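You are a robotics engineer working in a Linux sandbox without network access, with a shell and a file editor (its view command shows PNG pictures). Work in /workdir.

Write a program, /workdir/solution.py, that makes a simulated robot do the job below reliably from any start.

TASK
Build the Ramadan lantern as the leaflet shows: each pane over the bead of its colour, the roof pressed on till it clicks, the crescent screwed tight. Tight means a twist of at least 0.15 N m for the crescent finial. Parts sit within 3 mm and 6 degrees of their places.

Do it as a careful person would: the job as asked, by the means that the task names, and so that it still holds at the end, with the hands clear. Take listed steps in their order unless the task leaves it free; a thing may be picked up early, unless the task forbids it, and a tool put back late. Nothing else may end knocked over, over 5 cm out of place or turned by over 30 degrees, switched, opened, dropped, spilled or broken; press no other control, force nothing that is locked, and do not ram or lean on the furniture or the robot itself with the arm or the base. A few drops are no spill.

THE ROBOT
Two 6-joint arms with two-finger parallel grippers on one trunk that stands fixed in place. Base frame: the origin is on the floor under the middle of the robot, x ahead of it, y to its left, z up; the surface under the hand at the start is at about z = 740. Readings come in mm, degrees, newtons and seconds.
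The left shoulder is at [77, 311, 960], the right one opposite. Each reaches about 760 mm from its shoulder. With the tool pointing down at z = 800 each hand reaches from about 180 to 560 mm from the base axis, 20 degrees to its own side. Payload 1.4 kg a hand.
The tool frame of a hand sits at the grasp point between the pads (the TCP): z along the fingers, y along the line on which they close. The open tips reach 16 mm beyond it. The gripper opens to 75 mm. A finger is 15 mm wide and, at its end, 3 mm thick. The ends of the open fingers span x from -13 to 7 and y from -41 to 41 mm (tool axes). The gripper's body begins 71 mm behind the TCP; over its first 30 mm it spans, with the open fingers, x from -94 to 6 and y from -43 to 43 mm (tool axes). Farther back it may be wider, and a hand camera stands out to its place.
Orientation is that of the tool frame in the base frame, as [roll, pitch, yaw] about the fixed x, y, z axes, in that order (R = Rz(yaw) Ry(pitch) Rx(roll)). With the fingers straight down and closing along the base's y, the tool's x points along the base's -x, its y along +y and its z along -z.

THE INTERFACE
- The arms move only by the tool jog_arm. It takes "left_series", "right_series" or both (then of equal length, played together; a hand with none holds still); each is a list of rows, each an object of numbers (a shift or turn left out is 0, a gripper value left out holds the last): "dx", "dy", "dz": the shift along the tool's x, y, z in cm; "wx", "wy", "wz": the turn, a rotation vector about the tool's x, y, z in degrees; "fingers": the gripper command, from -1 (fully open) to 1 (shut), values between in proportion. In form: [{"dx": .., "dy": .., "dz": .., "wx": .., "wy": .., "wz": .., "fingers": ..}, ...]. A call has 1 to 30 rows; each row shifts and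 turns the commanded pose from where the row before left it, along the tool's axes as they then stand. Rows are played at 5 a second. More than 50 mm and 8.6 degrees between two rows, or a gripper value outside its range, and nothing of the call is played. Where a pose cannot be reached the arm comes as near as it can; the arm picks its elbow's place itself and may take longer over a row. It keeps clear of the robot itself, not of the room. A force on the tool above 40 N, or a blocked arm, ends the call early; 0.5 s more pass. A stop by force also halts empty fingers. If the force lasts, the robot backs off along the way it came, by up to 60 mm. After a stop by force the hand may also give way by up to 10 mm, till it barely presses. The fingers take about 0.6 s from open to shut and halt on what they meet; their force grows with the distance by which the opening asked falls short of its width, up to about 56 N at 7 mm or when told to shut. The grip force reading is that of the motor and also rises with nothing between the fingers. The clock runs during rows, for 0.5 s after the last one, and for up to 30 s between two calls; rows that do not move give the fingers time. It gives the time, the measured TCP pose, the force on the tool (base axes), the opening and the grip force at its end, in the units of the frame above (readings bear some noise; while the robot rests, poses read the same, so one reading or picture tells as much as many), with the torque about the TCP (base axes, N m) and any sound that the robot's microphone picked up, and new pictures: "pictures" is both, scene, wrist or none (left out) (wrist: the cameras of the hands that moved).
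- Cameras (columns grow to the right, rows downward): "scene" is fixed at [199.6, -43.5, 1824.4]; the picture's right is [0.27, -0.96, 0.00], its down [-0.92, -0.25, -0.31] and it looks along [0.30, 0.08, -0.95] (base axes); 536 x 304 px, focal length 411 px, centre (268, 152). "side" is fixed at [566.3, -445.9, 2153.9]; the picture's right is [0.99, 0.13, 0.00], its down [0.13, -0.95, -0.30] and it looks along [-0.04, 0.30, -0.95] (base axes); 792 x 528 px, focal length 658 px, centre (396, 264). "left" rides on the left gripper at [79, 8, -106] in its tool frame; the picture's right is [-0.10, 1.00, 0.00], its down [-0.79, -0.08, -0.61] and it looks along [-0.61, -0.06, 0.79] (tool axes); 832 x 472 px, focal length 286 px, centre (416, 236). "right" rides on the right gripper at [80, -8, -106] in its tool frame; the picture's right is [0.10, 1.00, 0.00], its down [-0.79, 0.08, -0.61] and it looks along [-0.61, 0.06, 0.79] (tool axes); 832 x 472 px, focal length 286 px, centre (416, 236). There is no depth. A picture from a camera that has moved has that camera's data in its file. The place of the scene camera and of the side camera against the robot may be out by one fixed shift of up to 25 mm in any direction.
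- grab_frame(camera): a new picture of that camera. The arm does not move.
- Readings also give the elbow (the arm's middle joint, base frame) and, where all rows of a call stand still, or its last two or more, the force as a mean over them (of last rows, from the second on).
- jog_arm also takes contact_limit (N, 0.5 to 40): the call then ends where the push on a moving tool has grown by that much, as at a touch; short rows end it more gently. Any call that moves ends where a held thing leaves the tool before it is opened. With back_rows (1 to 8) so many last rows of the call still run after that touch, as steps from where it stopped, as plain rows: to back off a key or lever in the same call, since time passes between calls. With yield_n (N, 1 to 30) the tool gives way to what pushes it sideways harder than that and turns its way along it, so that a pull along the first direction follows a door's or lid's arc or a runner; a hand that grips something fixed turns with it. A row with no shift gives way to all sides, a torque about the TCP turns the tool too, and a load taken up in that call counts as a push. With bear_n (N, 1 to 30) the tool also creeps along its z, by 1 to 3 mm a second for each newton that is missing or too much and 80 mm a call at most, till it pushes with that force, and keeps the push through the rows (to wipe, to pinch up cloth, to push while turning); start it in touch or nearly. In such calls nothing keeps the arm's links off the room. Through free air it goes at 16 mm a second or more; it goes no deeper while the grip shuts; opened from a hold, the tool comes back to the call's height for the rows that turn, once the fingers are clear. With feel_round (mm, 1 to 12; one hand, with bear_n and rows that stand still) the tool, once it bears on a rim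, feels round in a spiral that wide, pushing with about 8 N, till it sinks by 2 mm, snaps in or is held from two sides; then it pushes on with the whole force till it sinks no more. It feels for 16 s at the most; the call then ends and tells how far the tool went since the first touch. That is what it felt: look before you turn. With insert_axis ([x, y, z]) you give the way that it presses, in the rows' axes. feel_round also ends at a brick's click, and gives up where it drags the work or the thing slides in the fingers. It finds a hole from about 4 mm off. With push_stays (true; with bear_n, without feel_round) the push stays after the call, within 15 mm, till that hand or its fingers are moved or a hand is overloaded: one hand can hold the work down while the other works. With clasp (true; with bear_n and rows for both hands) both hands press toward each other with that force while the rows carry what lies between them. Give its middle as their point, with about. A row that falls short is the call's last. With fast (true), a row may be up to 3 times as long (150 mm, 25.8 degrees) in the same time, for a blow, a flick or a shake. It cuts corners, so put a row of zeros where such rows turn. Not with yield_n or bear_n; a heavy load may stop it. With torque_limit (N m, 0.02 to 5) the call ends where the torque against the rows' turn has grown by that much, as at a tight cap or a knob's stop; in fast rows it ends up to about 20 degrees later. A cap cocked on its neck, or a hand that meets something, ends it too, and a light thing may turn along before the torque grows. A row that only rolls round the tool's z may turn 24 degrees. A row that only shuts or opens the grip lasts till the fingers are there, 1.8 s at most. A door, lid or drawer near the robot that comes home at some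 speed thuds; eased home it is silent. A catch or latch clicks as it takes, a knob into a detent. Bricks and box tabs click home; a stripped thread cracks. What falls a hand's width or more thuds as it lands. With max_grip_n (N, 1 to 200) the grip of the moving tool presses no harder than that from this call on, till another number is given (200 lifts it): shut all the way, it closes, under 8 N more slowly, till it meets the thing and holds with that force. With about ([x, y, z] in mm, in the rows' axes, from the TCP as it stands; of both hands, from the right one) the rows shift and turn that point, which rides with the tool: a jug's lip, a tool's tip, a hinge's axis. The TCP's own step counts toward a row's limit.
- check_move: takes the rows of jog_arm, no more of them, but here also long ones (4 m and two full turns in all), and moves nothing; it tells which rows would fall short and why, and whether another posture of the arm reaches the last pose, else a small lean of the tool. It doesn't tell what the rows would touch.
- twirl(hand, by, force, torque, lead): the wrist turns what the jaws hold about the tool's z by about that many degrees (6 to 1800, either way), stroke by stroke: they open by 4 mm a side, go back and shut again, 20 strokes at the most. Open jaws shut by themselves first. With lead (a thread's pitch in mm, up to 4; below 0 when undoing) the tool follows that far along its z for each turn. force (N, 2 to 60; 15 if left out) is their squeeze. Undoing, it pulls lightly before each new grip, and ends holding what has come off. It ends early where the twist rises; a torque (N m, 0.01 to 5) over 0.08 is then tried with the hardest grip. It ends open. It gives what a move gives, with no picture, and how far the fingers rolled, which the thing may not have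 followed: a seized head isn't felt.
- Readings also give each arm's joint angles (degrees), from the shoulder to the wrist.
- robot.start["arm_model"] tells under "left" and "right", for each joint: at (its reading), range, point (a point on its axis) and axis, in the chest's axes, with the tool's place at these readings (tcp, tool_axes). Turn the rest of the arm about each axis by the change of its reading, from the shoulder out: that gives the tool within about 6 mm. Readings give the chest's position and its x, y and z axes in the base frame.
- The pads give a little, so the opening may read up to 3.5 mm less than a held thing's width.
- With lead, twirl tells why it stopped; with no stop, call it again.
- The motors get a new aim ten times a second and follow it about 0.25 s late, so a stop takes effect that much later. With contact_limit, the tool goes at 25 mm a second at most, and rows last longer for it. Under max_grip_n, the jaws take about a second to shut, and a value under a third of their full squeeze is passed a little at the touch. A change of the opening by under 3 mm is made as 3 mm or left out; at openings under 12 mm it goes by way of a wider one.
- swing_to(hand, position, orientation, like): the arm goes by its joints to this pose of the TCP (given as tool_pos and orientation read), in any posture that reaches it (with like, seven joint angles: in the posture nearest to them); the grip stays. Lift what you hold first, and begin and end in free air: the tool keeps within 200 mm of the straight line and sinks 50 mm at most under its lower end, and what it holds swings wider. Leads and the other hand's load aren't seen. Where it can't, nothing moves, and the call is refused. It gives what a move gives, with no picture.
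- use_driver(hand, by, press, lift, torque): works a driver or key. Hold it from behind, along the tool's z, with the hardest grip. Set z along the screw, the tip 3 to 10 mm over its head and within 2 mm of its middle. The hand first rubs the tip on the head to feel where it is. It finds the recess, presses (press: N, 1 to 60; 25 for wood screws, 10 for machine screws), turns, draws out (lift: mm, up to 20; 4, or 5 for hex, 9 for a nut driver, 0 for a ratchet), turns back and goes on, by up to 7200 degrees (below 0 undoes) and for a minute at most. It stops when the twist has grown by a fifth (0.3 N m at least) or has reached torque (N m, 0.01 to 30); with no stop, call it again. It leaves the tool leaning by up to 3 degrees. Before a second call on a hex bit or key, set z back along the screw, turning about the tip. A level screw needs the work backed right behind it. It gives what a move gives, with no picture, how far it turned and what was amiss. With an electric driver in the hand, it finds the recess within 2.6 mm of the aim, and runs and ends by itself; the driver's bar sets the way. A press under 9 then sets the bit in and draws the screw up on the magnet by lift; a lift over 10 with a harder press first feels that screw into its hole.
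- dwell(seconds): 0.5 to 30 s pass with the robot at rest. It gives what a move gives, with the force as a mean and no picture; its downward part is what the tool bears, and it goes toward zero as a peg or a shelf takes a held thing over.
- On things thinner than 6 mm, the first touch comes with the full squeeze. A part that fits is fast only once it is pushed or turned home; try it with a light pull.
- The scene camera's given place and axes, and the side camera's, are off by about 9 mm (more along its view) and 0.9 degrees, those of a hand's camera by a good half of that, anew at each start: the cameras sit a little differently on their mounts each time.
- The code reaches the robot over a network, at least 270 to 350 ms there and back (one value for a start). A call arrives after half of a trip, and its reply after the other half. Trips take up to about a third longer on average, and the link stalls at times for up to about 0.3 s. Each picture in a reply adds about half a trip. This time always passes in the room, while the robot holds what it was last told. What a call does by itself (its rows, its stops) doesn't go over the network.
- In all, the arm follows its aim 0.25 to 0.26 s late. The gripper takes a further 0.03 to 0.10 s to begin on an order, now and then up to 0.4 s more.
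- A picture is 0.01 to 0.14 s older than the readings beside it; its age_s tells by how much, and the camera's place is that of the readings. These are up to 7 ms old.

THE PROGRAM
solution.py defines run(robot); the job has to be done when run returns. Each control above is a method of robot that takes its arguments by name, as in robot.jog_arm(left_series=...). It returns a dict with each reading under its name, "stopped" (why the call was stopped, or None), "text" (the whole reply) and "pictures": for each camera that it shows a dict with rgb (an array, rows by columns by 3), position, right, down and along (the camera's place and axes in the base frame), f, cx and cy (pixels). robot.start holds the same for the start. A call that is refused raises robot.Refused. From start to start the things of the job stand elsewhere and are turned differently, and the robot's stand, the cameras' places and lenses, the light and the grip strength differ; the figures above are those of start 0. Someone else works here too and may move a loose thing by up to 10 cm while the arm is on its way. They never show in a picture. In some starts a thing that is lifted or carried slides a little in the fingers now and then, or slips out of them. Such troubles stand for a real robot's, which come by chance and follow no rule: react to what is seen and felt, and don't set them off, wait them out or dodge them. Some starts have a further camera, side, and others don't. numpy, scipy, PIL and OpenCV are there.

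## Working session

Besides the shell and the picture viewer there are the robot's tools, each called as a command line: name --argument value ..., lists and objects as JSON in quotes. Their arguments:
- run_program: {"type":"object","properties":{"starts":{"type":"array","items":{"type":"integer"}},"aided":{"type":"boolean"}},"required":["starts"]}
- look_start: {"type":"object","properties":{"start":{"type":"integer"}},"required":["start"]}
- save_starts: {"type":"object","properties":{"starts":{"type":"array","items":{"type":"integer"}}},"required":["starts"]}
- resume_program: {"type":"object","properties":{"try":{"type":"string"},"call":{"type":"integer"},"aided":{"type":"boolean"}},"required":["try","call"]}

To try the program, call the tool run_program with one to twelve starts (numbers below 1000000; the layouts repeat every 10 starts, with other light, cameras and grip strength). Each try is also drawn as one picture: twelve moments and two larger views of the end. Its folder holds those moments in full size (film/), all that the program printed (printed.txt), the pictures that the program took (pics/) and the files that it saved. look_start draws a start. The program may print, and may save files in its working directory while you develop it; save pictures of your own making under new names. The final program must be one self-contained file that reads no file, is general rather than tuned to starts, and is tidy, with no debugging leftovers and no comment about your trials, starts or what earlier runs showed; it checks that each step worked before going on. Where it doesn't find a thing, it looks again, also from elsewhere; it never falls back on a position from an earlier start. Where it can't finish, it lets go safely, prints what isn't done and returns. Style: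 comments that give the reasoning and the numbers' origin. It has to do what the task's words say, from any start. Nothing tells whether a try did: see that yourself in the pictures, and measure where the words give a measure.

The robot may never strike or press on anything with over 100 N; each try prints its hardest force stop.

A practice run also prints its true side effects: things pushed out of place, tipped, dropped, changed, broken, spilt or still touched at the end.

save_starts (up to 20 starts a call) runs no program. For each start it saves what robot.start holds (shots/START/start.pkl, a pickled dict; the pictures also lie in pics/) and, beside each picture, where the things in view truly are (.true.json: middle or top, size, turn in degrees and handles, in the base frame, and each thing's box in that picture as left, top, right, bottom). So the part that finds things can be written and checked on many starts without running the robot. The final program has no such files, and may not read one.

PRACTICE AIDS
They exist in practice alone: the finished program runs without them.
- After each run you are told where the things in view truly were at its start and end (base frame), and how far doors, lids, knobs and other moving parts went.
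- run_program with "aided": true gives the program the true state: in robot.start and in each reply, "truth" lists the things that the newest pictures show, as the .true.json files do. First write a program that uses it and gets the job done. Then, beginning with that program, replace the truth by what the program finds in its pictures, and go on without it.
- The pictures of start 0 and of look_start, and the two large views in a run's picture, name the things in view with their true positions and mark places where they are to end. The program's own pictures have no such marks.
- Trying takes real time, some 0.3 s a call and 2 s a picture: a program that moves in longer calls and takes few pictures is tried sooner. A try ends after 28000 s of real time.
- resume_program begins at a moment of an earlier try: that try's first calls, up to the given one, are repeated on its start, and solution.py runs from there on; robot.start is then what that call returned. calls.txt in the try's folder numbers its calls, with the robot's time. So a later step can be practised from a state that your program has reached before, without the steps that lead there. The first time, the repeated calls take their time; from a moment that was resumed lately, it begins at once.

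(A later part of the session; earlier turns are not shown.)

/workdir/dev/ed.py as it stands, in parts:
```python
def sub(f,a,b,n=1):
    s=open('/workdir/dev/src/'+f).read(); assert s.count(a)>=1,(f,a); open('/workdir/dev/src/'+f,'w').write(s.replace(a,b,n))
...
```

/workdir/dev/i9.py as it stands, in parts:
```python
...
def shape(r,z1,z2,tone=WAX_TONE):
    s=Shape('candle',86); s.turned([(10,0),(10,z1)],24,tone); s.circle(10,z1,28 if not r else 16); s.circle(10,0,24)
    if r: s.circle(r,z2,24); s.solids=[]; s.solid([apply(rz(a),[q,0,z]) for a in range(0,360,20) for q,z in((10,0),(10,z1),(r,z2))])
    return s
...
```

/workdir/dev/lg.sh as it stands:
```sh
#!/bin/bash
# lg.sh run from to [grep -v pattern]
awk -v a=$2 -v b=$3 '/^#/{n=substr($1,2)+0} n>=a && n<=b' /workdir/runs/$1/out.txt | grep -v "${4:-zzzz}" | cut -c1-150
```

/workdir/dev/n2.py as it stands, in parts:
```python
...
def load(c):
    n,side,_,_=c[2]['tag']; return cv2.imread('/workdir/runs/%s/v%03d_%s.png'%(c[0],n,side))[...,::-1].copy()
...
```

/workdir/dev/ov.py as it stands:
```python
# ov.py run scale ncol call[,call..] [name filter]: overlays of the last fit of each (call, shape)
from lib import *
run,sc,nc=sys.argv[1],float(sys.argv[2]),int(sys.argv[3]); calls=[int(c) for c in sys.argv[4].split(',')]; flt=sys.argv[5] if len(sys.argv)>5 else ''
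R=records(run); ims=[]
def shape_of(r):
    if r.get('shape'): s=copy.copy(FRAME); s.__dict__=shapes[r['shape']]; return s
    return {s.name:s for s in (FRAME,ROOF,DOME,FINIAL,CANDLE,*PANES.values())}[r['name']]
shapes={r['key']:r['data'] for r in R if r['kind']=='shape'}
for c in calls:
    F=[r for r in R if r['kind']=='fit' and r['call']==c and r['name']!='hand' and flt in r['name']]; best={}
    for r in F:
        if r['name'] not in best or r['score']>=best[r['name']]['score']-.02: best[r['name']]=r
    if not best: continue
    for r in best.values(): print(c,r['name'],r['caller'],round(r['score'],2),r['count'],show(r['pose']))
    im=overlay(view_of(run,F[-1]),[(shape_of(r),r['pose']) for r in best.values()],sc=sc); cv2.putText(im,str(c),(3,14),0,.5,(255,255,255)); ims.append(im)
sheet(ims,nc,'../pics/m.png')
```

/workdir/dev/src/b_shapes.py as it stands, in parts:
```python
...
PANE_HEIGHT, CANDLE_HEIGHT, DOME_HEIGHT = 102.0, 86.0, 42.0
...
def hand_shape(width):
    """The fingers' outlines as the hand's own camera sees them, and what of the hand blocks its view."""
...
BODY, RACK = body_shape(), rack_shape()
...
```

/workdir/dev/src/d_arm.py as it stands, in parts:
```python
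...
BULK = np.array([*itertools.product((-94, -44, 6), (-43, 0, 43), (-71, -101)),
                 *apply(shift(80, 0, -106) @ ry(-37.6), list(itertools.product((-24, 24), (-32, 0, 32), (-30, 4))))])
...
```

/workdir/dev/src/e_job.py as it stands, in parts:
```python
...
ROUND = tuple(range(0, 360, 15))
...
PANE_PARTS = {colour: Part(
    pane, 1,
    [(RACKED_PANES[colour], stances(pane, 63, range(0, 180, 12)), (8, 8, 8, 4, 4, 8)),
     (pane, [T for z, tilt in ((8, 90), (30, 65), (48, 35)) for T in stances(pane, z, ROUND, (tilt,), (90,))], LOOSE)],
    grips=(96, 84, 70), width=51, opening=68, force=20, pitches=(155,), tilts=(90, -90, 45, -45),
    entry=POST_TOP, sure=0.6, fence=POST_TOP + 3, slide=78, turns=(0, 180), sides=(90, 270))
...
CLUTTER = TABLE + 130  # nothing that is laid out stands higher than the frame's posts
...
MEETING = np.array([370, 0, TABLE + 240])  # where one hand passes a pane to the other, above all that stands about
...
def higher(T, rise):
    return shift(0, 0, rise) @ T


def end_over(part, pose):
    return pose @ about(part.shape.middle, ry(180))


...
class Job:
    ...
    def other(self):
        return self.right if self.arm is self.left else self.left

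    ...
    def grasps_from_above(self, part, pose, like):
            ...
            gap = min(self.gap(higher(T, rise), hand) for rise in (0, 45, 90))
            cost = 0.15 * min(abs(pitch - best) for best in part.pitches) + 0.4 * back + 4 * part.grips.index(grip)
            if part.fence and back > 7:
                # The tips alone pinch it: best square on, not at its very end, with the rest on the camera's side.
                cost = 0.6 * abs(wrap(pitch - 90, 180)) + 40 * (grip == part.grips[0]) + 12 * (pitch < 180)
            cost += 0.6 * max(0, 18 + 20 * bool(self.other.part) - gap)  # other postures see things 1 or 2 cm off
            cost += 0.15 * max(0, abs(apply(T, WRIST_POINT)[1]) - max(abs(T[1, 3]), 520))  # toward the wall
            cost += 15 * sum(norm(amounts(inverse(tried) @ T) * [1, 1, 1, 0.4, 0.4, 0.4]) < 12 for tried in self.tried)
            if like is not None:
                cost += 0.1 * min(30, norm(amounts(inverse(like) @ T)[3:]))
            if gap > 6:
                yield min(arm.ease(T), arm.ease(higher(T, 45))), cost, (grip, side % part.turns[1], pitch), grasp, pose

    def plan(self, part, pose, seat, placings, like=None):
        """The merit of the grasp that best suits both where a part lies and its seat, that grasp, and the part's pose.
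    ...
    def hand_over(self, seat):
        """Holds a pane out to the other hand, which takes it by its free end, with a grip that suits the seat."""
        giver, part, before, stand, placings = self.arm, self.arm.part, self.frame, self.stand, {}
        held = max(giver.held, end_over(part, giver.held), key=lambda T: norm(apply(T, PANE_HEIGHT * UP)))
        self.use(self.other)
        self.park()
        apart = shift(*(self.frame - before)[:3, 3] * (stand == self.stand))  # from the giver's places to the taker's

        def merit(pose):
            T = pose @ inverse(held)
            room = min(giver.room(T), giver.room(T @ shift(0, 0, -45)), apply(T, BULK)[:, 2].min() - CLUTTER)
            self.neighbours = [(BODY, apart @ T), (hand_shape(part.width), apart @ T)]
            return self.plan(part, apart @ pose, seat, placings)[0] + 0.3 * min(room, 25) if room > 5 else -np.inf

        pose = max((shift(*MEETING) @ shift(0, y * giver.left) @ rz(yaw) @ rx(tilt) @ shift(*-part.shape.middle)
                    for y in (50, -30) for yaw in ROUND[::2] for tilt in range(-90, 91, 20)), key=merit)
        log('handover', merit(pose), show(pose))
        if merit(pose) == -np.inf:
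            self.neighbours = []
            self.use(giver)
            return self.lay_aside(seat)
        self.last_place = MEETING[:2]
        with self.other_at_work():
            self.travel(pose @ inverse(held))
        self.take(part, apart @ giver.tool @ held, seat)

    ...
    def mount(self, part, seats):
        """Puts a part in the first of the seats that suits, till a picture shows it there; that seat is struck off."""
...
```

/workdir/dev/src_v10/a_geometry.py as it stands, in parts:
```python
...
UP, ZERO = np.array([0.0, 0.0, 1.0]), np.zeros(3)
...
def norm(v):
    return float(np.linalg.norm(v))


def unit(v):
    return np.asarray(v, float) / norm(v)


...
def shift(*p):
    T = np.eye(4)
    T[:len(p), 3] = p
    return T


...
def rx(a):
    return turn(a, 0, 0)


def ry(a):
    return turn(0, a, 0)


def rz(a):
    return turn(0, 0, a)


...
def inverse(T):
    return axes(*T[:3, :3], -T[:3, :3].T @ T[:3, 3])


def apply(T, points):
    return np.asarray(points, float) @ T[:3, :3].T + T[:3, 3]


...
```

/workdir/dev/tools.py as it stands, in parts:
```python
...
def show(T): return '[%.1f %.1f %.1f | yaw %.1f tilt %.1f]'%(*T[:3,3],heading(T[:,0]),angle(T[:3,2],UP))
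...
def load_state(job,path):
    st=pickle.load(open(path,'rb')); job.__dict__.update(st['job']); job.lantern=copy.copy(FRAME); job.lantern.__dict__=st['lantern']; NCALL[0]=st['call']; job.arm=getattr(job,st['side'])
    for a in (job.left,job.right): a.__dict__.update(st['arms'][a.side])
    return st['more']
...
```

View /workdir/pics/m.png

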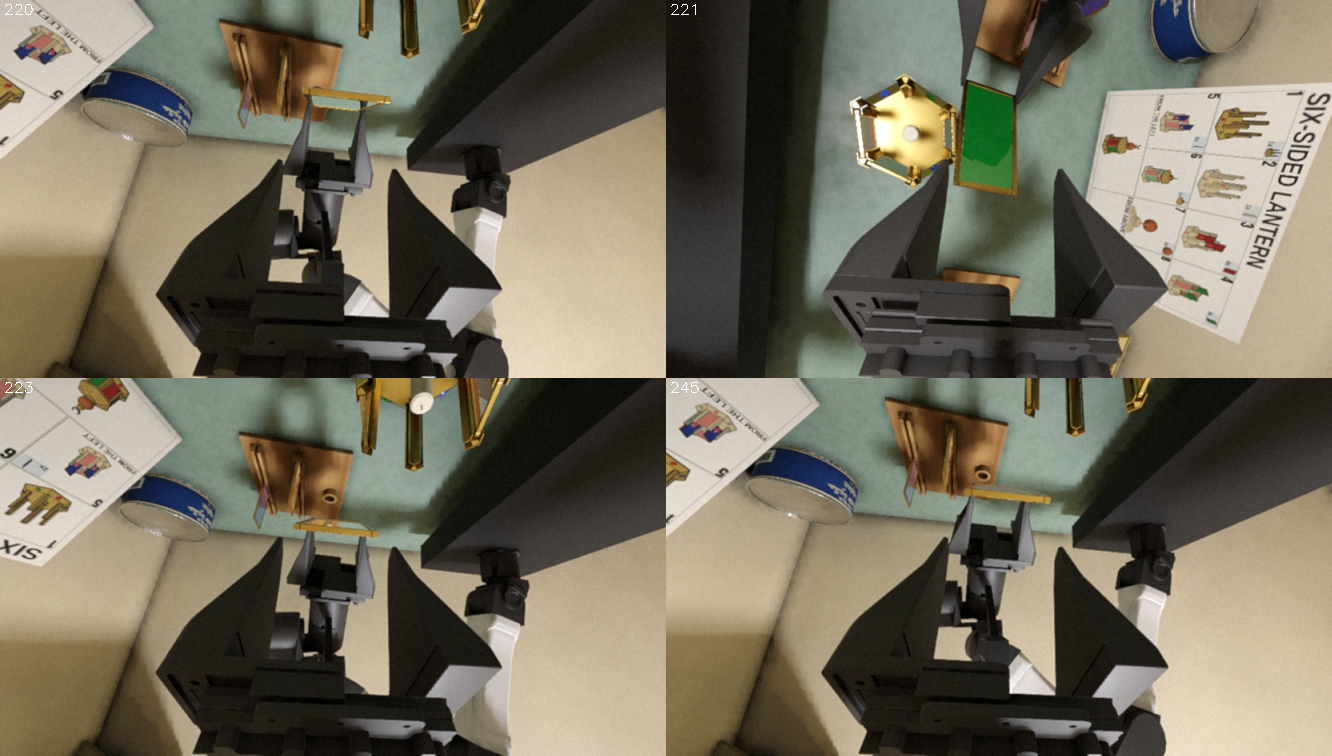

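```bash
cd /workdir/dev; cat mock.py; cat mc.sh; cat lib.py; cat ed.py
```

```text
# mock.py seed drops...: the job on an ideal robot with ideal vision (smoke test of planning and recovery)
from lib import *
import json
seed=int(sys.argv[1]); DROPS={n:1 for n in sys.argv[2:] if n[0]!='-'}; rng=np.random.default_rng(seed); VERB='-v' in sys.argv
import lib
if not VERB: lib.log=lambda *a: None
PARTS={p.shape.name:p for p in (CANDLE_PART,ROOF_PART,DOME_PART,FINIAL_PART,*PANE_PARTS.values())}
W=[]
for t in json.load(open('/workdir/shots/%d/pics/000_scene.true.json'%(200+seed%10)))['things']:
    n=[k for k in (*PARTS,'frame') if k in t['name'] and 'board' not in t['name']]
    if n: W.append(dict(name=n[0],T=tpose(t)))
FR=[o for o in W if o['name']=='frame'][0]; FR['T']=shift(*FR['T'][:2,3],TABLE)@rz(heading(FR['T'][:,0]))
for n,p in PARTS.items():
    if not any(o['name']==n for o in W): W.append(dict(name=n,T=shift(480,300*p.side)@p.rests[0][1][0]))
def settle_on_table(o,T):
    o['T']=higher(T,TABLE-apply(T,PARTS[o['name']].shape.marks[:,0])[:,2].min())
def fall(o):
    p=PARTS[o['name']]; m=apply(o['T'],p.shape.middle); S=p.rests[1][1] if p is not FINIAL_PART else p.rests[0][1]
    if p.fence or p is CANDLE_PART: S=[T for T in S if abs(T[2,2])<.1]
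    while True:
        xy=m[:2]+rng.normal(0,35,2)
        if norm(xy-FR['T'][:2,3])>140 and xy[0]>215 and all(norm(xy-q['T'][:2,3])>70 for q in W if q is not o): break
        m[:2]=xy if xy[0]>215 else m[:2]
    settle_on_table(o,shift(*xy)@S[rng.integers(len(S))]); print('fell',o['name'],show(o['T'])); o['stuck']=bool(p.fence) and rng.random()<.35
class Mock:
    class Refused(Exception): pass
    def __init__(s):
        s.start=pickle.load(open('/workdir/shots/%d/start.pkl'%(200+seed%10),'rb')); s.a={k:Arm(s,k) for k in ('left','right')}; s.held={}; s.n=0; s.strokes=0
        for a in s.a.values(): a.w=75
    def reply(s,stopped=None,text=''):
        r=dict(s.start); r.update(stopped=stopped,text=text+(' now the measured' if stopped else '')); s.n+=1; NCALL[0]=s.n
        for k,a in s.a.items():
            T=a.pose_of(a.q); r[k+'_tool_pos']=T[:3,3]; r[k+'_width']=a.w; r[k+'_wrist_torque']=[0,0,.4]
            r[k+'_orientation']=[math.degrees(math.atan2(T[2,1],T[2,2])),-math.degrees(math.asin(T[2,0])),heading(T[:,0])]
            if stopped: a.aim=T
        return r
    def jog_arm(s,**k):
        side='left' if 'left_series' in k else 'right'; a=s.a[side]; text=''; assert 0<len(k[side+'_series'])<=30
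        for row in k[side+'_series']:
            x=np.array([row[n] for n in ('dx','dy','dz','wx','wy','wz')])*[10,10,10,1,1,1]; assert norm(x[:3])<50 and norm(x[3:])<8.6,x
            a.aim=a.aim@step(x); c=a.joints_of(a.aim)[0]; q=np.clip(a.q,c-FRICTION,c+FRICTION); T=a.pose_of(q); o,H=s.held.get(side,(None,None))
            if a.room(T)<-4: print('  room',round(a.room(T)),q)
            low=apply(T,fingers(a.w))[:,2].min() if o is None or o is FR else min(apply(T,fingers(a.w))[:,2].min(),apply(T@H,PARTS[o['name']].shape.marks[:,0])[:,2].min()+1)
            if o and o['name']=='roof' and (T@H)[2,3]<TABLE+ROOF_SEAT-2 and norm((a.pose_of(a.q)@H-FR['T'])[:2,3])<9: text='heard: snap'; continue
            if not o and a.w<2 and low<TABLE+2:
                for b in W:
                    if 'pane' in b['name'] and norm(apply(b['T'],51*UP)-apply(a.pose_of(a.q),16*UP))<35: b['T']=shift(*(T-a.pose_of(a.q))[:2,3])@b['T']; b['stuck']=b.get('stuck') and norm((T-a.pose_of(a.q))[:2,3])<4; a.q=a.joints_of(higher(T,TABLE-low))[0]
            if low>TABLE-.5 or T[2,3]>a.pose_of(a.q)[2,3]: a.q=q
            T=a.pose_of(a.q)
            if o and o is not FR and not o.get('on'): o['T']=T@H
            if o is FR:
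                new=shift(*(T@H)[:2,3],TABLE)@rz(heading((T@H)[:,0]))
                for b in W:
                    if b.get('on'): b['T']=new@inverse(FR['T'])@b['T']
                FR['T']=new
            if 'fingers' in row:
                w=(1-row['fingers'])*OPEN/2
                if o and w>a.w: s.release(side)
                if w<1 and not o:
                    near=[b for b in W if (FRAME if b is FR else PARTS[b['name']].shape).gaps(apply(inverse(b['T'])@T,PAD)).min()<4 and k.get('max_grip_n') and not b.get('stuck')]
                    near=sorted(near,key=lambda b:-b['T'][2,3])
                    if near: s.held[side]=(near[0],inverse(T)@near[0]['T']); a.w=15 if near[0] is FR else PARTS[near[0]['name']].width
                if side not in s.held: a.w=w
        if 'torque_limit' in k:
            s.strokes+=1
            if s.strokes>2: s.held[side][0]['T'][2,3]=TABLE+FINIAL_SEAT; return s.reply('the amount asked')
        return s.reply(text=text)
    def release(s,side):
        o,_=s.held.pop(side)
        if o is FR or o.get('on'): return
        if any(h[0] is o for h in s.held.values()): print('passed from',side,show(o['T'])); return
        p=PARTS[o['name']]; o['T']=end_over(p,o['T']) if p.fence and o['T'][2,2]<0 else o['T']; L=inverse(FR['T'])@o['T']
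        z={'candle':FLOOR,'roof':ROOF_SEAT,'dome':DOME_SEAT,'finial':FINIAL_START}.get(o['name'],FLOOR)
        if abs(norm(L[:2,3])-(52 if p.fence else 0))<6 and L[2,2]>.97 and L[2,3]<p.entry: o['T'][2,3]=TABLE+z; o['on']=True; print('seated',o['name'],'from',round(L[2,3]-z),'calls',s.n)
        elif apply(o['T'],p.shape.marks[:,0])[:,2].min()<TABLE+15: settle_on_table(o,o['T']); print('laid',o['name'],show(o['T']))
        else: fall(o)
    def dwell(s,seconds): return s.reply()
    def swing_to(s,**k): return s.reply()
    def grab_frame(s,camera): return s.reply()
def init(v,picture,camera,cast=None):
    v.rgb=picture['rgb']; v.f=picture['f']; v.centre=np.array([415.5,235.5]); v.camera=camera; v.blockers=[]; v.tones=np.zeros((472,832,3),np.float32); v.paints=np.zeros((6,472,832),bool)
def like(o,guess):
    if o is FR: return min((o['T']@rz(a) for a in ROUND[::4]),key=lambda T:angle(T[:3,0],guess[:3,0]))
    p=PARTS[o['name']]; Ts=[o['T']]+[end_over(p,o['T'])]*bool(p.fence)
    return min((T@rz(a) for T in Ts for a in (range(0,360,3) if p.turns is ROUND else p.turns)),key=lambda T:norm(amounts(inverse(guess)@T)[3:]))
def fit(v,shape,guess,spread=4.,*a,**k):
    if shape.name=='hand': return Fit(v.camera@inverse(R.a['left' if v.camera[1,3]>150 else 'right'].mount),.9,100,None)
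    near=[o for o in W if o['name']==shape.name.replace('wick','candle') and norm(apply(o['T'],shape.middle)-apply(guess,shape.middle))<35 and abs(o['T'][:3,2]@guess[:3,2])>.8]
    if near and not PARTS.get(shape.name,ROOF_PART).fence: near=[o for o in near if o['T'][:3,2]@guess[:3,2]>0]
    T=like(near[0],guess) if near else guess; n=len(v.edges(shape,T)[0])
    return Fit(T,.9 if near else .3,n,10*np.eye(6)) if n>=12 else NO_FIT
def search(v,shape,stances,around,radius,keep=8):
    return [o['T'] for o in W if o['name']==shape.name and (o is FR or not o.get('on')) and norm(apply(o['T'],shape.middle)[:2]-around[:2])<radius+45 and min(angle(S[:3,2],o['T'][:3,2]) for S in stances)<35]
def share(v,shape,T):
    return float(round(wrap(heading((inverse(FR['T'])@T)[:,0]))/60)%3==GLASS.index(shape.name[:-5])) if 'bead' in shape.name else 1.
View.__init__=init; View.fit=fit; View.search=search; View.share=share; View.colours=lambda v,s,T: np.ones(5)
colour_cast=lambda rgb:(0,0); blur_of=lambda rgb:0; Arm.calibrate=lambda arm,*a: arm.sightings.append(0)
h0=Job.hover
def hover(job,part,seat):
    n=part.shape.name
    if DROPS.get(n) or DROPS.get(n.split()[0]):
        DROPS[n]=DROPS[n.split()[0]]=0; arm=job.arm; f=rng.uniform(0,.62); over=job.frame@seat; H=TABLE+max(130,job.top)+18; a=job.raised(arm.tool,H)
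        arm.go(a,job.raised(shift(*(f*(over-a)[:2,3]))@a,H)); R.release(arm.side); R.a[arm.side].w=0; arm.hold()
    return h0(job,part,seat)
Job.hover=hover
d0=Job.drag
def drag(job,*a): print('drag'); d0(job,*a)
Job.drag=drag
R=Mock(); t=time.time(); run(R); print('time',round(time.time()-t),'calls',R.n,'on',sum(bool(o.get('on')) for o in W))
#!/bin/bash
# mc.sh first last drops...
a=$1; b=$2; shift; shift
seq $a $b | xargs -P2 -I{} sh -c "python mock.py {} \"\$@\" > /tmp/m{}.txt 2>&1" _ "$@"
for s in $(seq $a $b); do echo "$s: $(grep -v '^seated\|slipped\|^fell\|room\|^time' /tmp/m$s.txt | sed 's/; trying again//; s/ \[.*//' | uniq -c | sed 's/^ *//' | tr '\n' '|' | cut -c1-330) $(grep -c room /tmp/m$s.txt)"; done
import glob as _g, os as _o, pickle, time, sys
for _f in sorted(_g.glob('/workdir/dev/src/[a-e]_*.py')): exec(compile(open(_f).read(),_f,'exec'))
np.set_printoptions(precision=2,suppress=True,linewidth=200)
exec(open('/workdir/dev/tools.py').read())
def sub(f,a,b,n=1):
    s=open('/workdir/dev/src/'+f).read(); assert s.count(a)>=1,(f,a); open('/workdir/dev/src/'+f,'w').write(s.replace(a,b,n))
def cut(f,a,b,new):
    s=open('/workdir/dev/src/'+f).read(); i=s.index(a); j=s.index(b,i); open('/workdir/dev/src/'+f,'w').write(s[:i]+new+s[j:])
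A,B,C,D,J='a_geometry.py','b_shapes.py','c_vision.py','d_arm.py','e_job.py'
```

```bash
cd /workdir/dev; cat > s1.py <<'EOF'
from lib import *
import lib
lib.log=lambda *a: None
st=pickle.load(open('/workdir/shots/206/start.pkl','rb'))
class R: start=st; Refused=Exception
job=Job(R); more=load_state(job,'/workdir/runs/041_start316/state_4.pkl'); part=PANE_PARTS['green']; seat=more['seats'][-1]
print([show(job.frame@s) for s in more['seats']])
for giver in (job.left,job.right):
  job.arm=job.right if giver is job.left else job.left; giver.part=part; job.arm.part=None; taker=job.arm
  for grip,pitch,back in ((96,95,15),(84,90,15),(70,90,15),(84,270,15),(70,270,15),(84,250,14),(84,110,14),(96,155,0),(96,205,0)):
    g=shift(0,0,grip)@rz(90)@ry(pitch)@shift(0,0,-back); h=inverse(g); placings={}
    held=max(h,end_over(part,h),key=lambda T:norm(apply(T,PANE_HEIGHT*UP))); t=time.time()
    def merit(pose):
        T=pose@inverse(held)
        room=min(giver.room(T),giver.room(T@shift(0,0,-45)),apply(T,BULK)[:,2].min()-CLUTTER)
        job.neighbours=[(BODY,T),(hand_shape(part.width),T)]
        return job.plan(part,pose,seat,placings)[0]+0.3*min(room,25) if room>5 else -np.inf
    C=[(shift(*MEETING)@shift(x,y*giver.left)@rz(yaw)@rx(tilt)@shift(*-part.shape.middle),x,y,yaw,tilt) for x,y in eval(sys.argv[1]) for yaw in ROUND[::2] for tilt in range(-90,91,20)]
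    M=[merit(c[0]) for c in C]; k=int(np.argmax(M)); pose=C[k][0]; merit(pose); m,gr,p=job.plan(part,pose,seat,placings)
    if gr is None: print(giver.side,grip,pitch,'none'); continue
    eye=unit(apply(inverse(p)@higher(p@gr,30),taker.mount[:3,3])-part.shape.middle)
    print(giver.side,grip,pitch,'merit %.0f'%M[k],C[k][1:],'slant %.2f'%eye[1],'n>0',sum(m>0 for m in M),'t %.1f'%(time.time()-t))
EOF
python s1.py "[(0,50),(0,-30)]"
```

```text
['[321.6 78.3 764.0 | yaw -17.2 tilt 0.0]']
left 96 95 merit -8 (0, 50, 180, -50) slant 0.14 n>0 0 t 0.8
left 84 90 merit -9 (0, 50, 180, -30) slant 0.39 n>0 0 t 0.8
left 70 90 merit -10 (0, 50, 180, -30) slant 0.39 n>0 0 t 0.6
left 84 270 merit -7 (0, 50, 0, 30) slant -0.39 n>0 0 t 2.4
left 70 270 merit -9 (0, 50, 0, 30) slant -0.39 n>0 0 t 2.3
left 84 250 merit -4 (0, 50, 0, 50) slant -0.14 n>0 0 t 3.1
left 84 110 merit -9 (0, 50, 180, -50) slant 0.14 n>0 0 t 0.9
left 96 155 merit -11 (0, 50, 180, -90) slant -0.38 n>0 0 t 0.7
left 96 205 merit -8 (0, -30, 0, 90) slant 0.38 n>0 0 t 2.0
right 96 95 merit 62 (0, 50, 0, -50) slant 0.13 n>0 2 t 0.8
right 84 90 merit 60 (0, 50, 0, -30) slant 0.39 n>0 2 t 0.7
right 70 90 merit 60 (0, 50, 0, -30) slant 0.39 n>0 1 t 0.6
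right 84 270 merit 63 (0, 50, 180, 30) slant -0.39 n>0 4 t 2.5
right 70 270 merit 60 (0, 50, 180, 30) slant -0.39 n>0 4 t 2.2
right 84 250 merit 65 (0, -30, 180, 50) slant -0.13 n>0 4 t 3.1
right 84 110 merit 61 (0, 50, 0, -50) slant 0.13 n>0 2 t 0.9
right 96 155 merit 53 (0, 50, 0, -90) slant -0.39 n>0 1 t 0.7
right 96 205 merit 56 (0, -30, 180, 90) slant 0.39 n>0 2 t 2.0
```

```bash
cd /workdir/dev; cat > ed16.py <<'EOF'
from ed import *
sub(J,"""            if like is not None:
                cost += 0.1 * min""","""            if self.other.part:  # only the pictures from this grasp find a pane that is held out; edge on, they cannot
                sight = unit(apply(inverse(pose) @ higher(T, 30), arm.mount[:3, 3]) - part.shape.middle)
                cost += 300 * max(0, 0.35 - abs(sight[1]))
            if like is not None:
                cost += 0.1 * min""")
EOF
python ed16.py; python s1.py "[(0,50),(0,-30)]"; echo; python s1.py "[(0,50),(0,-30),(0,110),(60,10),(-40,10)]"
```

```text
['[321.6 78.3 764.0 | yaw -17.2 tilt 0.0]']
left 96 95 merit -9 (0, 50, 180, -30) slant 0.39 n>0 0 t 0.9
left 84 90 merit -9 (0, 50, 180, -30) slant 0.39 n>0 0 t 0.9
left 70 90 merit -10 (0, 50, 180, -30) slant 0.39 n>0 0 t 0.7
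left 84 270 merit -7 (0, 50, 0, 30) slant -0.39 n>0 0 t 2.5
left 70 270 merit -9 (0, 50, 0, 30) slant -0.39 n>0 0 t 2.4
left 84 250 merit -9 (0, -30, 0, 50) slant 0.74 n>0 0 t 3.3
left 84 110 merit -65 (0, 50, 180, -70) slant -0.24 n>0 0 t 0.9
left 96 155 merit -11 (0, 50, 180, -90) slant -0.38 n>0 0 t 0.7
left 96 205 merit -8 (0, -30, 0, 90) slant 0.38 n>0 0 t 2.1
right 96 95 merit 61 (0, 50, 0, -30) slant 0.39 n>0 1 t 0.8
right 84 90 merit 60 (0, 50, 0, -30) slant 0.39 n>0 1 t 0.8
right 70 90 merit 60 (0, 50, 0, -30) slant 0.39 n>0 1 t 0.7
right 84 270 merit 63 (0, 50, 180, 30) slant -0.39 n>0 3 t 2.7
right 70 270 merit 60 (0, 50, 180, 30) slant -0.39 n>0 2 t 2.4
right 84 250 merit 60 (0, -30, 180, 50) slant 0.73 n>0 2 t 3.3
right 84 110 merit 14 (0, 50, 0, -70) slant -0.31 n>0 1 t 0.9
right 96 155 merit 53 (0, 50, 0, -90) slant -0.39 n>0 1 t 0.7
right 96 205 merit 56 (0, -30, 180, 90) slant 0.39 n>0 2 t 2.1

['[321.6 78.3 764.0 | yaw -17.2 tilt 0.0]']
left 96 95 merit -9 (0, 50, 180, -30) slant 0.39 n>0 0 t 2.5
left 84 90 merit -9 (0, 50, 180, -30) slant 0.39 n>0 0 t 2.4
left 70 90 merit -10 (0, 50, 180, -30) slant 0.39 n>0 0 t 2.2
left 84 270 merit -2 (-40, 10, 0, 30) slant -0.39 n>0 0 t 7.1
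left 70 270 merit -4 (-40, 10, 0, 30) slant -0.39 n>0 0 t 6.9
left 84 250 merit -9 (0, -30, 0, 50) slant 0.74 n>0 0 t 9.5
left 84 110 merit 41 (60, 10, 180, -70) slant -0.88 n>0 1 t 2.8
left 96 155 merit -11 (0, 50, 180, -90) slant -0.38 n>0 0 t 2.1
left 96 205 merit -8 (0, -30, 0, 90) slant 0.38 n>0 0 t 4.7
right 96 95 merit 61 (0, 50, 0, -30) slant 0.39 n>0 2 t 2.7
right 84 90 merit 60 (0, 50, 0, -30) slant 0.39 n>0 2 t 2.2
right 70 90 merit 60 (0, 50, 0, -30) slant 0.39 n>0 2 t 1.9
right 84 270 merit 63 (0, 50, 180, 30) slant -0.39 n>0 8 t 7.4
right 70 270 merit 60 (0, 50, 180, 30) slant -0.39 n>0 6 t 6.8
right 84 250 merit 60 (0, -30, 180, 50) slant 0.73 n>0 6 t 8.2
right 84 110 merit 40 (60, 10, 0, -70) slant -0.87 n>0 2 t 2.3
right 96 155 merit 57 (0, 110, 0, -90) slant -0.39 n>0 2 t 1.5
right 96 205 merit 56 (-40, 10, 180, 90) slant 0.39 n>0 6 t 4.1
```

```bash
cd /workdir/dev; cat > ed16.py <<'EOF'
from ed import *
sub(J,"""        pose = max((shift(*MEETING) @ shift(0, y * giver.left) @ rz(yaw) @ rx(tilt) @ shift(*-part.shape.middle)
                    for y in (50, -30) for yaw in ROUND[::2] for tilt in range(-90, 91, 20)), key=merit)
""","""        places = [shift(*MEETING) @ shift(x, y * giver.left) for x, y in ((0, 50), (0, -30), (60, 10))]
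        pose = max((place @ rz(yaw) @ rx(tilt) @ shift(*-part.shape.middle)
                    for place in places for yaw in ROUND[::2] for tilt in range(-90, 91, 20)), key=merit)
""")
EOF
python ed16.py; n=$(grep -n "===== finial" /workdir/runs/041_start310/out.txt | head -1 | cut -d: -f1); tail -n +$n /workdir/runs/041_start310/out.txt | cut -c1-140 | grep -v "follow\|errors" | head -120
```

```text
#361 ===== finial
#362 spot finial 0.88 110 [416.5 -431.5 751.8 | yaw 20.1 tilt 103.1]
#363 spot finial 0.9 112 [419.2 -432.2 746.6 | yaw 22.1 tilt 105.8]
#363 plan 60.54 90.0 [0.02 5.64 8.  ] [-27.75  11.2    6.44  -1.09  27.41  45.11]
#365 spot finial 0.87 113 [415.5 -426.9 752.0 | yaw 21.7 tilt 106.4]
#365 plan 60.92 90.0 [-0.35  5.15  8.  ] [ 6.88 -2.69  1.84 -0.02  1.29  1.6 ]
#366 spot finial 0.86 111 [415.6 -427.6 752.2 | yaw 19.8 tilt 107.8]
#366 plan 60.79 90.0 [0.25 4.44 8.  ] [ 0.96 -0.56  0.28  0.1   1.54 -0.16]
#388 short 14.33 True
#389 grip 23.9 [-0.41 -3.48 15.32]
#390 turn 15.42 0
#392 held 0.88 77 True [-1.23  0.38  0.93 -0.12 -0.14 -0.52]
#392 enter 7.65 [-0.36  0.04 15.65  1.22 -0.52  0.12]
#400 sunk [-0.22 -0.28 -2.71]
#401 held 0.84 78 True [-1.14  0.52  0.62 -0.22 -0.04 -0.32]
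#401 enter -1.83 [ 0.54 -0.13  6.17  1.07 -0.42  0.87]
#402 held 0.83 76 True [-1.44  0.43  1.09 -0.08 -0.15 -0.54]
#402 enter 0.43 [-2.34 -0.85  8.43  0.43 -0.64 -0.16]
#410 sunk [-0.44 -0.81 -1.95]
#411 held 0.85 77 True [-1.05  0.46  0.68 -0.11 -0.01 -0.34]
#411 enter -1.53 [-0.17 -0.21  6.47  0.23 -0.46  0.19]
#412 held 0.83 78 True [-1.15  0.51  0.71 -0.05  0.06 -0.44]
#412 enter -2.0 [ 0.08  0.24  6.    1.17 -0.84 -0.11]
#414 held 0.83 78 True [-1.25  0.46  0.86 -0.14 -0.13 -0.46]
#414 enter -0.42 [-0.96 -0.68  7.58  0.55 -0.94 -0.04]
#416 held 0.82 78 True [-1.28  0.5   0.89 -0.09 -0.04 -0.45]
#416 enter -0.1 [ 0.19 -1.43  7.9   0.97 -0.86 -0.26]
#418 held 0.81 78 True [-1.25  0.48  0.88 -0.16 -0.2  -0.42]
#418 enter 0.34 [-0.2  -2.21  8.34  0.81 -1.14  0.27]
#423 sunk [-0.05 -0.26 -0.97]
#424 held 0.85 77 True [-1.27  0.47  0.94 -0.06  0.02 -0.43]
#424 enter -0.34 [ 0.5  -1.85  7.66  0.08 -0.75  1.06]
#425 held 0.86 77 True [-1.2   0.38  0.89 -0.16 -0.   -0.52]
#425 enter 5.41 [-0.59  1.07 13.41  0.33 -0.13  0.37]
#435 sunk [-0.19 -0.95 -1.36]
#436 held 0.85 75 True [-1.55  0.33  1.26 -0.23 -0.07 -0.63]
#436 enter -0.25 [-1.43  1.07  7.75  0.19  0.23 -0.09]
#437 held 0.88 77 True [-1.36  0.39  0.97 -0.06  0.12 -0.58]
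#437 enter 3.82 [ 0.87  2.2  11.82  0.7  -0.23 -0.07]
#446 sunk [-0.9  -0.38 -2.11]
#447 held 0.85 78 True [-1.08  0.43  0.66 -0.03  0.11 -0.44]
#447 enter -1.74 [ 1.03 -0.26  6.26  0.55 -0.73 -0.41]
#448 held 0.86 77 True [-1.19  0.44  0.81 -0.1   0.05 -0.37]
#448 enter 2.65 [ 0.98 -0.96 10.65  0.73 -0.72  0.29]
#456 sunk [-0.67 -0.63 -0.12]
#457 held 0.83 77 True [-1.15  0.35  0.7  -0.21  0.23 -0.52]
#457 enter 0.12 [-2.27 -0.76  8.12  0.44  0.1   0.82]
#458 held 0.86 77 True [-1.17  0.47  0.85 -0.1  -0.04 -0.33]
#458 enter 3.39 [ 1.13 -2.4  11.39  0.39 -0.42 -0.12]
#463 sunk [-0.37 -0.48 -0.3 ]
#464 held 0.83 79 True [-1.38  0.46  1.12 -0.18 -0.2  -0.38]
#464 enter 0.6 [ 0.07 -3.97  8.6   0.18 -0.84 -0.01]
#465 held 0.87 76 True [-1.28  0.31  0.9  -0.21  0.15 -0.59]
#465 enter 4.48 [ 1.76  2.59 12.48  0.7   0.35  0.42]
#475 sunk [-0.46 -0.48 -1.36]
#476 held 0.83 77 True [-1.32  0.4   0.99 -0.16  0.   -0.52]
#476 enter -0.58 [-0.41  2.53  7.42  0.65  0.03 -0.17]
#478 held 0.87 75 True [-1.53  0.34  1.29 -0.15 -0.12 -0.65]
#478 enter 5.18 [-1.15 -0.05 13.18  0.24 -0.04 -0.08]
#490 sunk [-0.56  0.09 -1.58]
#491 held 0.86 76 True [-1.09  0.42  0.72 -0.09  0.16 -0.44]
finial: it would not go in; trying again
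#493 turn 14.96 0
#495 held 0.84 77 True [-1.33  0.49  1.11 -0.08 -0.22 -0.34]
#495 aside 82.93 [-14.89 -37.12   3.  ]
#497 held 0.8 75 True [-1.57  0.32  1.35  0.02  0.08 -0.76]
#497 lantern 0.91 116 [319.1 27.1 742.8 | yaw -18.9 tilt 1.0]
#497 aside 83.93 [  5.67 -39.6    3.  ]
#498 held 0.81 75 True [-2.07  0.41  2.05  0.01 -0.3  -0.67]
#498 lantern 0.93 126 [319.4 24.5 742.7 | yaw -18.9 tilt 1.2]
#499 held 0.82 77 True [-1.32  0.42  1.05 -0.09 -0.15 -0.5 ]
#499 lantern 0.87 116 [318.8 29.0 743.7 | yaw -18.2 tilt 0.5]
#499 enter 15.43 [-2.48  3.11 23.43  0.08  0.28 -0.76]
#501 held 0.88 77 True [-1.24  0.41  0.99 -0.15 -0.11 -0.5 ]
#501 enter 7.35 [-1.53 -0.26 15.35  0.72 -0.02  0.34]
#513 sunk [-0.52 -0.16 -1.11]
#514 held 0.86 78 True [-0.89  0.47  0.42  0.11  0.27 -0.47]
#514 enter -1.18 [ 1.23 -0.66  6.82  0.37 -0.37  0.22]
#516 held 0.85 78 True [-1.19  0.46  0.83 -0.12  0.06 -0.34]
#516 enter 1.02 [ 1.53  0.51  9.02  0.7  -1.11  0.55]
#526 sunk [ 0.46 -0.5  -2.37]
#527 held 0.85 77 True [-1.2   0.4   0.77 -0.16  0.22 -0.5 ]
#527 enter -1.55 [-0.08 -0.22  6.45  0.29 -0.78  0.56]
#528 held 0.86 75 True [-1.49  0.33  1.19 -0.16  0.04 -0.68]
#528 enter 3.18 [-1.77 -0.31 11.18 -0.12 -0.39  0.21]
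#535 sunk [-0.16  0.62 -0.51]
#536 held 0.84 79 True [-0.96  0.48  0.52  0.02  0.19 -0.4 ]
#536 enter -0.7 [ 1.25 -1.32  7.3   0.53 -0.44  0.28]
#538 held 0.86 76 True [-1.31  0.36  0.99 -0.11  0.11 -0.59]
#538 enter 3.19 [ 1.24 -1.26 11.19  0.34 -0.29  0.35]
#550 sunk [ 0.22 -0.13 -2.89]
#551 held 0.85 77 True [-1.25  0.44  0.9  -0.16  0.11 -0.44]
#551 enter -2.02 [ 0.51  1.36  5.98  0.05 -0.64  0.1 ]
#552 held 0.89 77 True [-1.22  0.46  0.94 -0.06 -0.04 -0.39]
#552 lantern 0.89 120 [319.8 28.3 744.1 | yaw -18.5 tilt 0.4]
#552 enter 5.42 [-0.33  2.58 13.42 -0.31 -0.35 -0.67]
#559 sunk [-1.43  0.89 -1.83]
#560 held 0.84 78 True [-1.07  0.49  0.72  0.02  0.09 -0.39]
#560 enter -1.16 [ 1.61 -0.6   6.84  0.23 -0.   -0.59]
#561 held 0.87 76 True [-1.37  0.34  1.11 -0.13  0.06 -0.63]
#561 enter 6.45 [-0.79  1.15 14.45  0.13  0.07 -0.02]
#571 sunk [ 0.85  0.03 -2.35]
#572 held 0.86 76 True [-1.22  0.4   0.87 -0.13  0.19 -0.48]
#572 enter -1.58 [-0.31  0.06  6.42  0.51 -0.96  0.59]
#573 held 0.85 75 True [-1.45  0.38  1.27 -0.11 -0.14 -0.57]
#573 enter 5.57 [-2.67 -1.55 13.57  0.1  -0.22  0.09]
#579 sunk [-0.22 -0.96  0.3 ]
#580 held 0.82 79 True [-1.19  0.49  0.98 -0.11 -0.29 -0.33]
#580 enter 0.51 [ 0.26 -3.46  8.51 -0.27 -0.39  0.22]
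#581 held 0.87 75 True [-1.56  0.34  1.37 -0.2  -0.09 -0.61]
#581 lantern 0.89 118 [321.1 28.8 744.0 | yaw -18.9 tilt 0.3]
#581 enter 8.18 [-0.66  1.54 16.18  0.44 -0.18  0.38]
#591 sunk [ 0.32 -0.58 -0.31]
#592 held 0.85 77 True [-1.32  0.48  1.05 -0.19 -0.09 -0.32]
#592 enter 0.2 [-0.32  3.73  8.2   0.59 -0.44  0.15]
#593 held 0.86 78 True [-1.36  0.44  1.05 -0.07 -0.04 -0.46]
#593 enter 3.78 [ 0.26  0.54 11.78  0.6  -0.39  0.05]
#598 sunk [ 0.19 -0.13 -1.7 ]
#599 held 0.83 78 True [-1.11  0.48  0.72 -0.01  0.09 -0.45]
#599 enter -1.92 [ 0.25  0.07  6.08  0.85 -0.6  -0.49]
```

```bash
cd /workdir/dev; ./lg.sh 041_start310 599 900 "follow\|errors\|held" | head -70; python ov.py 041_start310 4 4 366,392,401,411,424,447,476,527
```

```text
#599 enter -1.92 [ 0.25  0.07  6.08  0.85 -0.6  -0.49]
#600 enter 5.06 [ 2.01 -0.28 13.06  0.52 -0.44  0.4 ]
#608 sunk [ 0.13  0.01 -2.1 ]
finial: it would not go in; trying again
#611 turn 15.04 0
#612 enter 16.46 [-0.49 -1.73 24.46  0.36  0.95 -1.14]
#613 enter 3.88 [ 1.52 -2.73 11.88  0.35 -0.03  0.21]
#625 sunk [ 0.17 -0.74 -2.59]
#626 enter -1.79 [ 0.3  -0.18  6.21  0.16 -0.77 -0.07]
#627 enter 3.52 [-0.18 -0.37 11.52  0.2  -0.61  0.46]
#634 sunk [ 0.61 -0.05 -7.69]
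#635 enter -8.3 [ 1.26  1.   -0.3  -0.86 -0.42  1.22]
#635 down -0.28 [ 1.26  1.   -0.3  -0.86 -0.42  1.22]
#639 lantern 0.97 168 [322.8 32.9 738.5 | yaw -18.4 tilt 0.9]
#639 inspect 0.81 108 (0.82, array([  0.27,  -0.83,   0.59,   0.39,  -0.82, 158.07]))
#639 took 919.11 13.29 1036.3
#639 STATE screw
#641 lantern 0.89 620 [309.0 25.8 741.4 | yaw -16.9 tilt 0.2]
#642 lantern 0.97 188 [310.7 23.7 739.0 | yaw -16.8 tilt 0.3]
#642 inspect 0.84 108 (0.83, array([   0.62,    0.03,    6.03,   -0.02,    0.45, -179.35]))
#651 stroke False 23.4 [-0.25, -0.33, 0.01] [-4.0, 3.5, 0.3] [-1.77  1.2  -2.63]
#656 stroke False 23.4 [-0.13, -0.28, 0.05] [-0.3, 1.3, 1.2] [ 0.39  2.8  -0.55]
#663 stroke False 23.4 [0.01, -0.21, 0.05] [-2.5, 1.9, 0.3] [ 0.36  3.27 -2.61]
#668 stroke False 23.4 [-0.22, -0.34, 0.03] [-1.4, 1.2, 0.6] [ 0.49  2.67 -0.38]
#675 stroke False 23.4 [-0.15, -0.41, 0.03] [-4.4, 3.2, 0.2] [ 0.67  2.78 -1.2 ]
#680 stroke False 23.4 [-0.16, -0.31, 0.0] [0.5, -0.3, 0.8] [ 0.57  2.86 -1.8 ]
#686 stroke False 23.4 [-0.18, -0.42, 0.04] [-2.8, 1.8, 0.0] [ 0.49  2.49 -1.58]
#692 stroke False 23.4 [-0.26, -0.44, 0.04] [-2.8, 4.2, -0.3] [ 0.87  2.66 -0.45]
#697 stroke False 23.4 [-0.29, -0.35, 0.06] [-1.3, 0.5, 1.1] [ 0.66  2.07 -1.01]
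#703 stroke False 23.4 [-0.15, -0.46, 0.05] [-2.2, 1.9, 0.3] [ 2.24  3.05 -2.35]
#708 stroke False 23.4 [0.14, -0.21, 0.05] [-2.9, 2.4, -0.3] [ 0.98  2.68 -1.1 ]
#713 stroke False 23.4 [-0.25, -0.39, 0.04] [0.8, -0.8, 0.8] [ 1.36  1.77 -1.87]
#718 STOP stopped in row 14 (left hand): the torque grew by the amount asked; the commanded pose is now the measured one
#718 stroke True 23.4 [0.02, 0.11, -0.06] [0.4, -0.2, 0.1] [-1.8   2.51 -1.05]
#724 twists [0.0, 0.16, 0.26, 0.27, 0.32, 0.33, 0.35]
#729 lantern 0.96 202 [312.2 25.4 740.0 | yaw -16.9 tilt 0.5]
#729 inspect 0.79 108 (0.47, array([  0.37,  -0.32,  -0.16,   0.23,  -0.03, 145.12]))
The lantern is built.
366 finial <genexpr> 0.85 111 [415.6 -427.5 752.6 | yaw 20.4 tilt 107.7]
392 finial fit 0.89 75 [321.9 29.7 984.6 | yaw 176.6 tilt 0.9]
392 frame follow_lantern 0.9 117 [320.1 29.7 743.7 | yaw -18.5 tilt 0.5]
401 finial fit 0.83 76 [321.2 29.0 973.4 | yaw 177.3 tilt 1.5]
401 frame follow_lantern 0.85 140 [318.1 27.5 742.7 | yaw -18.7 tilt 0.9]
411 finial fit 0.85 77 [321.3 29.0 973.3 | yaw 176.5 tilt 1.3]
411 frame follow_lantern 0.86 139 [317.9 28.4 742.8 | yaw -18.7 tilt 0.8]
424 finial fit 0.85 77 [322.1 29.8 974.4 | yaw 177.0 tilt 1.6]
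424 frame follow_lantern 0.84 136 [319.0 27.8 742.8 | yaw -19.0 tilt 0.8]
447 finial fit 0.85 78 [320.4 29.0 973.5 | yaw 175.9 tilt 1.7]
447 frame follow_lantern 0.85 139 [318.1 28.3 743.2 | yaw -18.7 tilt 0.8]
476 finial fit 0.83 77 [322.6 25.1 974.5 | yaw 176.0 tilt 1.0]
476 frame follow_lantern 0.85 138 [319.3 27.9 743.1 | yaw -18.9 tilt 0.8]
527 finial fit 0.85 77 [322.3 28.2 973.5 | yaw 176.8 tilt 1.6]
527 frame follow_lantern 0.88 140 [318.9 27.3 743.1 | yaw -18.7 tilt 0.8]
```

View /workdir/pics/m.png

```text
read_image /workdir/pics/m.png failed: ret.returncode=1, ret.stderr=b'convert: the picture is 4144x2352 pixels; each side may be at most 4096\n'
```

```bash
cd /workdir/dev; python ov.py 041_start310 2 3 392,401,411,447,476,635 >/dev/null; python -c "
from PIL import Image; i=Image.open('/workdir/pics/m.png'); print(i.size)"; grep -n "FINIAL\|STUD\|NUT\|ROOF_SEAT\|DOME_SEAT" src/b_shapes.py
```

```text
(1818, 1180)
110:ROOF_STEP, STUD_TIP = 61.3, 112.0
113:ROOF_SEAT, DOME_SEAT, FINIAL_START, FINIAL_SEAT, NUT_GRIP = 120.0, 176.0, 224.0, 218.0, 237.0
153:    s = Shape('roof', STUD_TIP)
167:    s.turned([(2.4, ROOF_STEP), (2.4, STUD_TIP - 1)], 14)
277:FRAME, ROOF, DOME, FINIAL = frame_shape(), roof_shape(), dome_shape(), finial_shape()
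```

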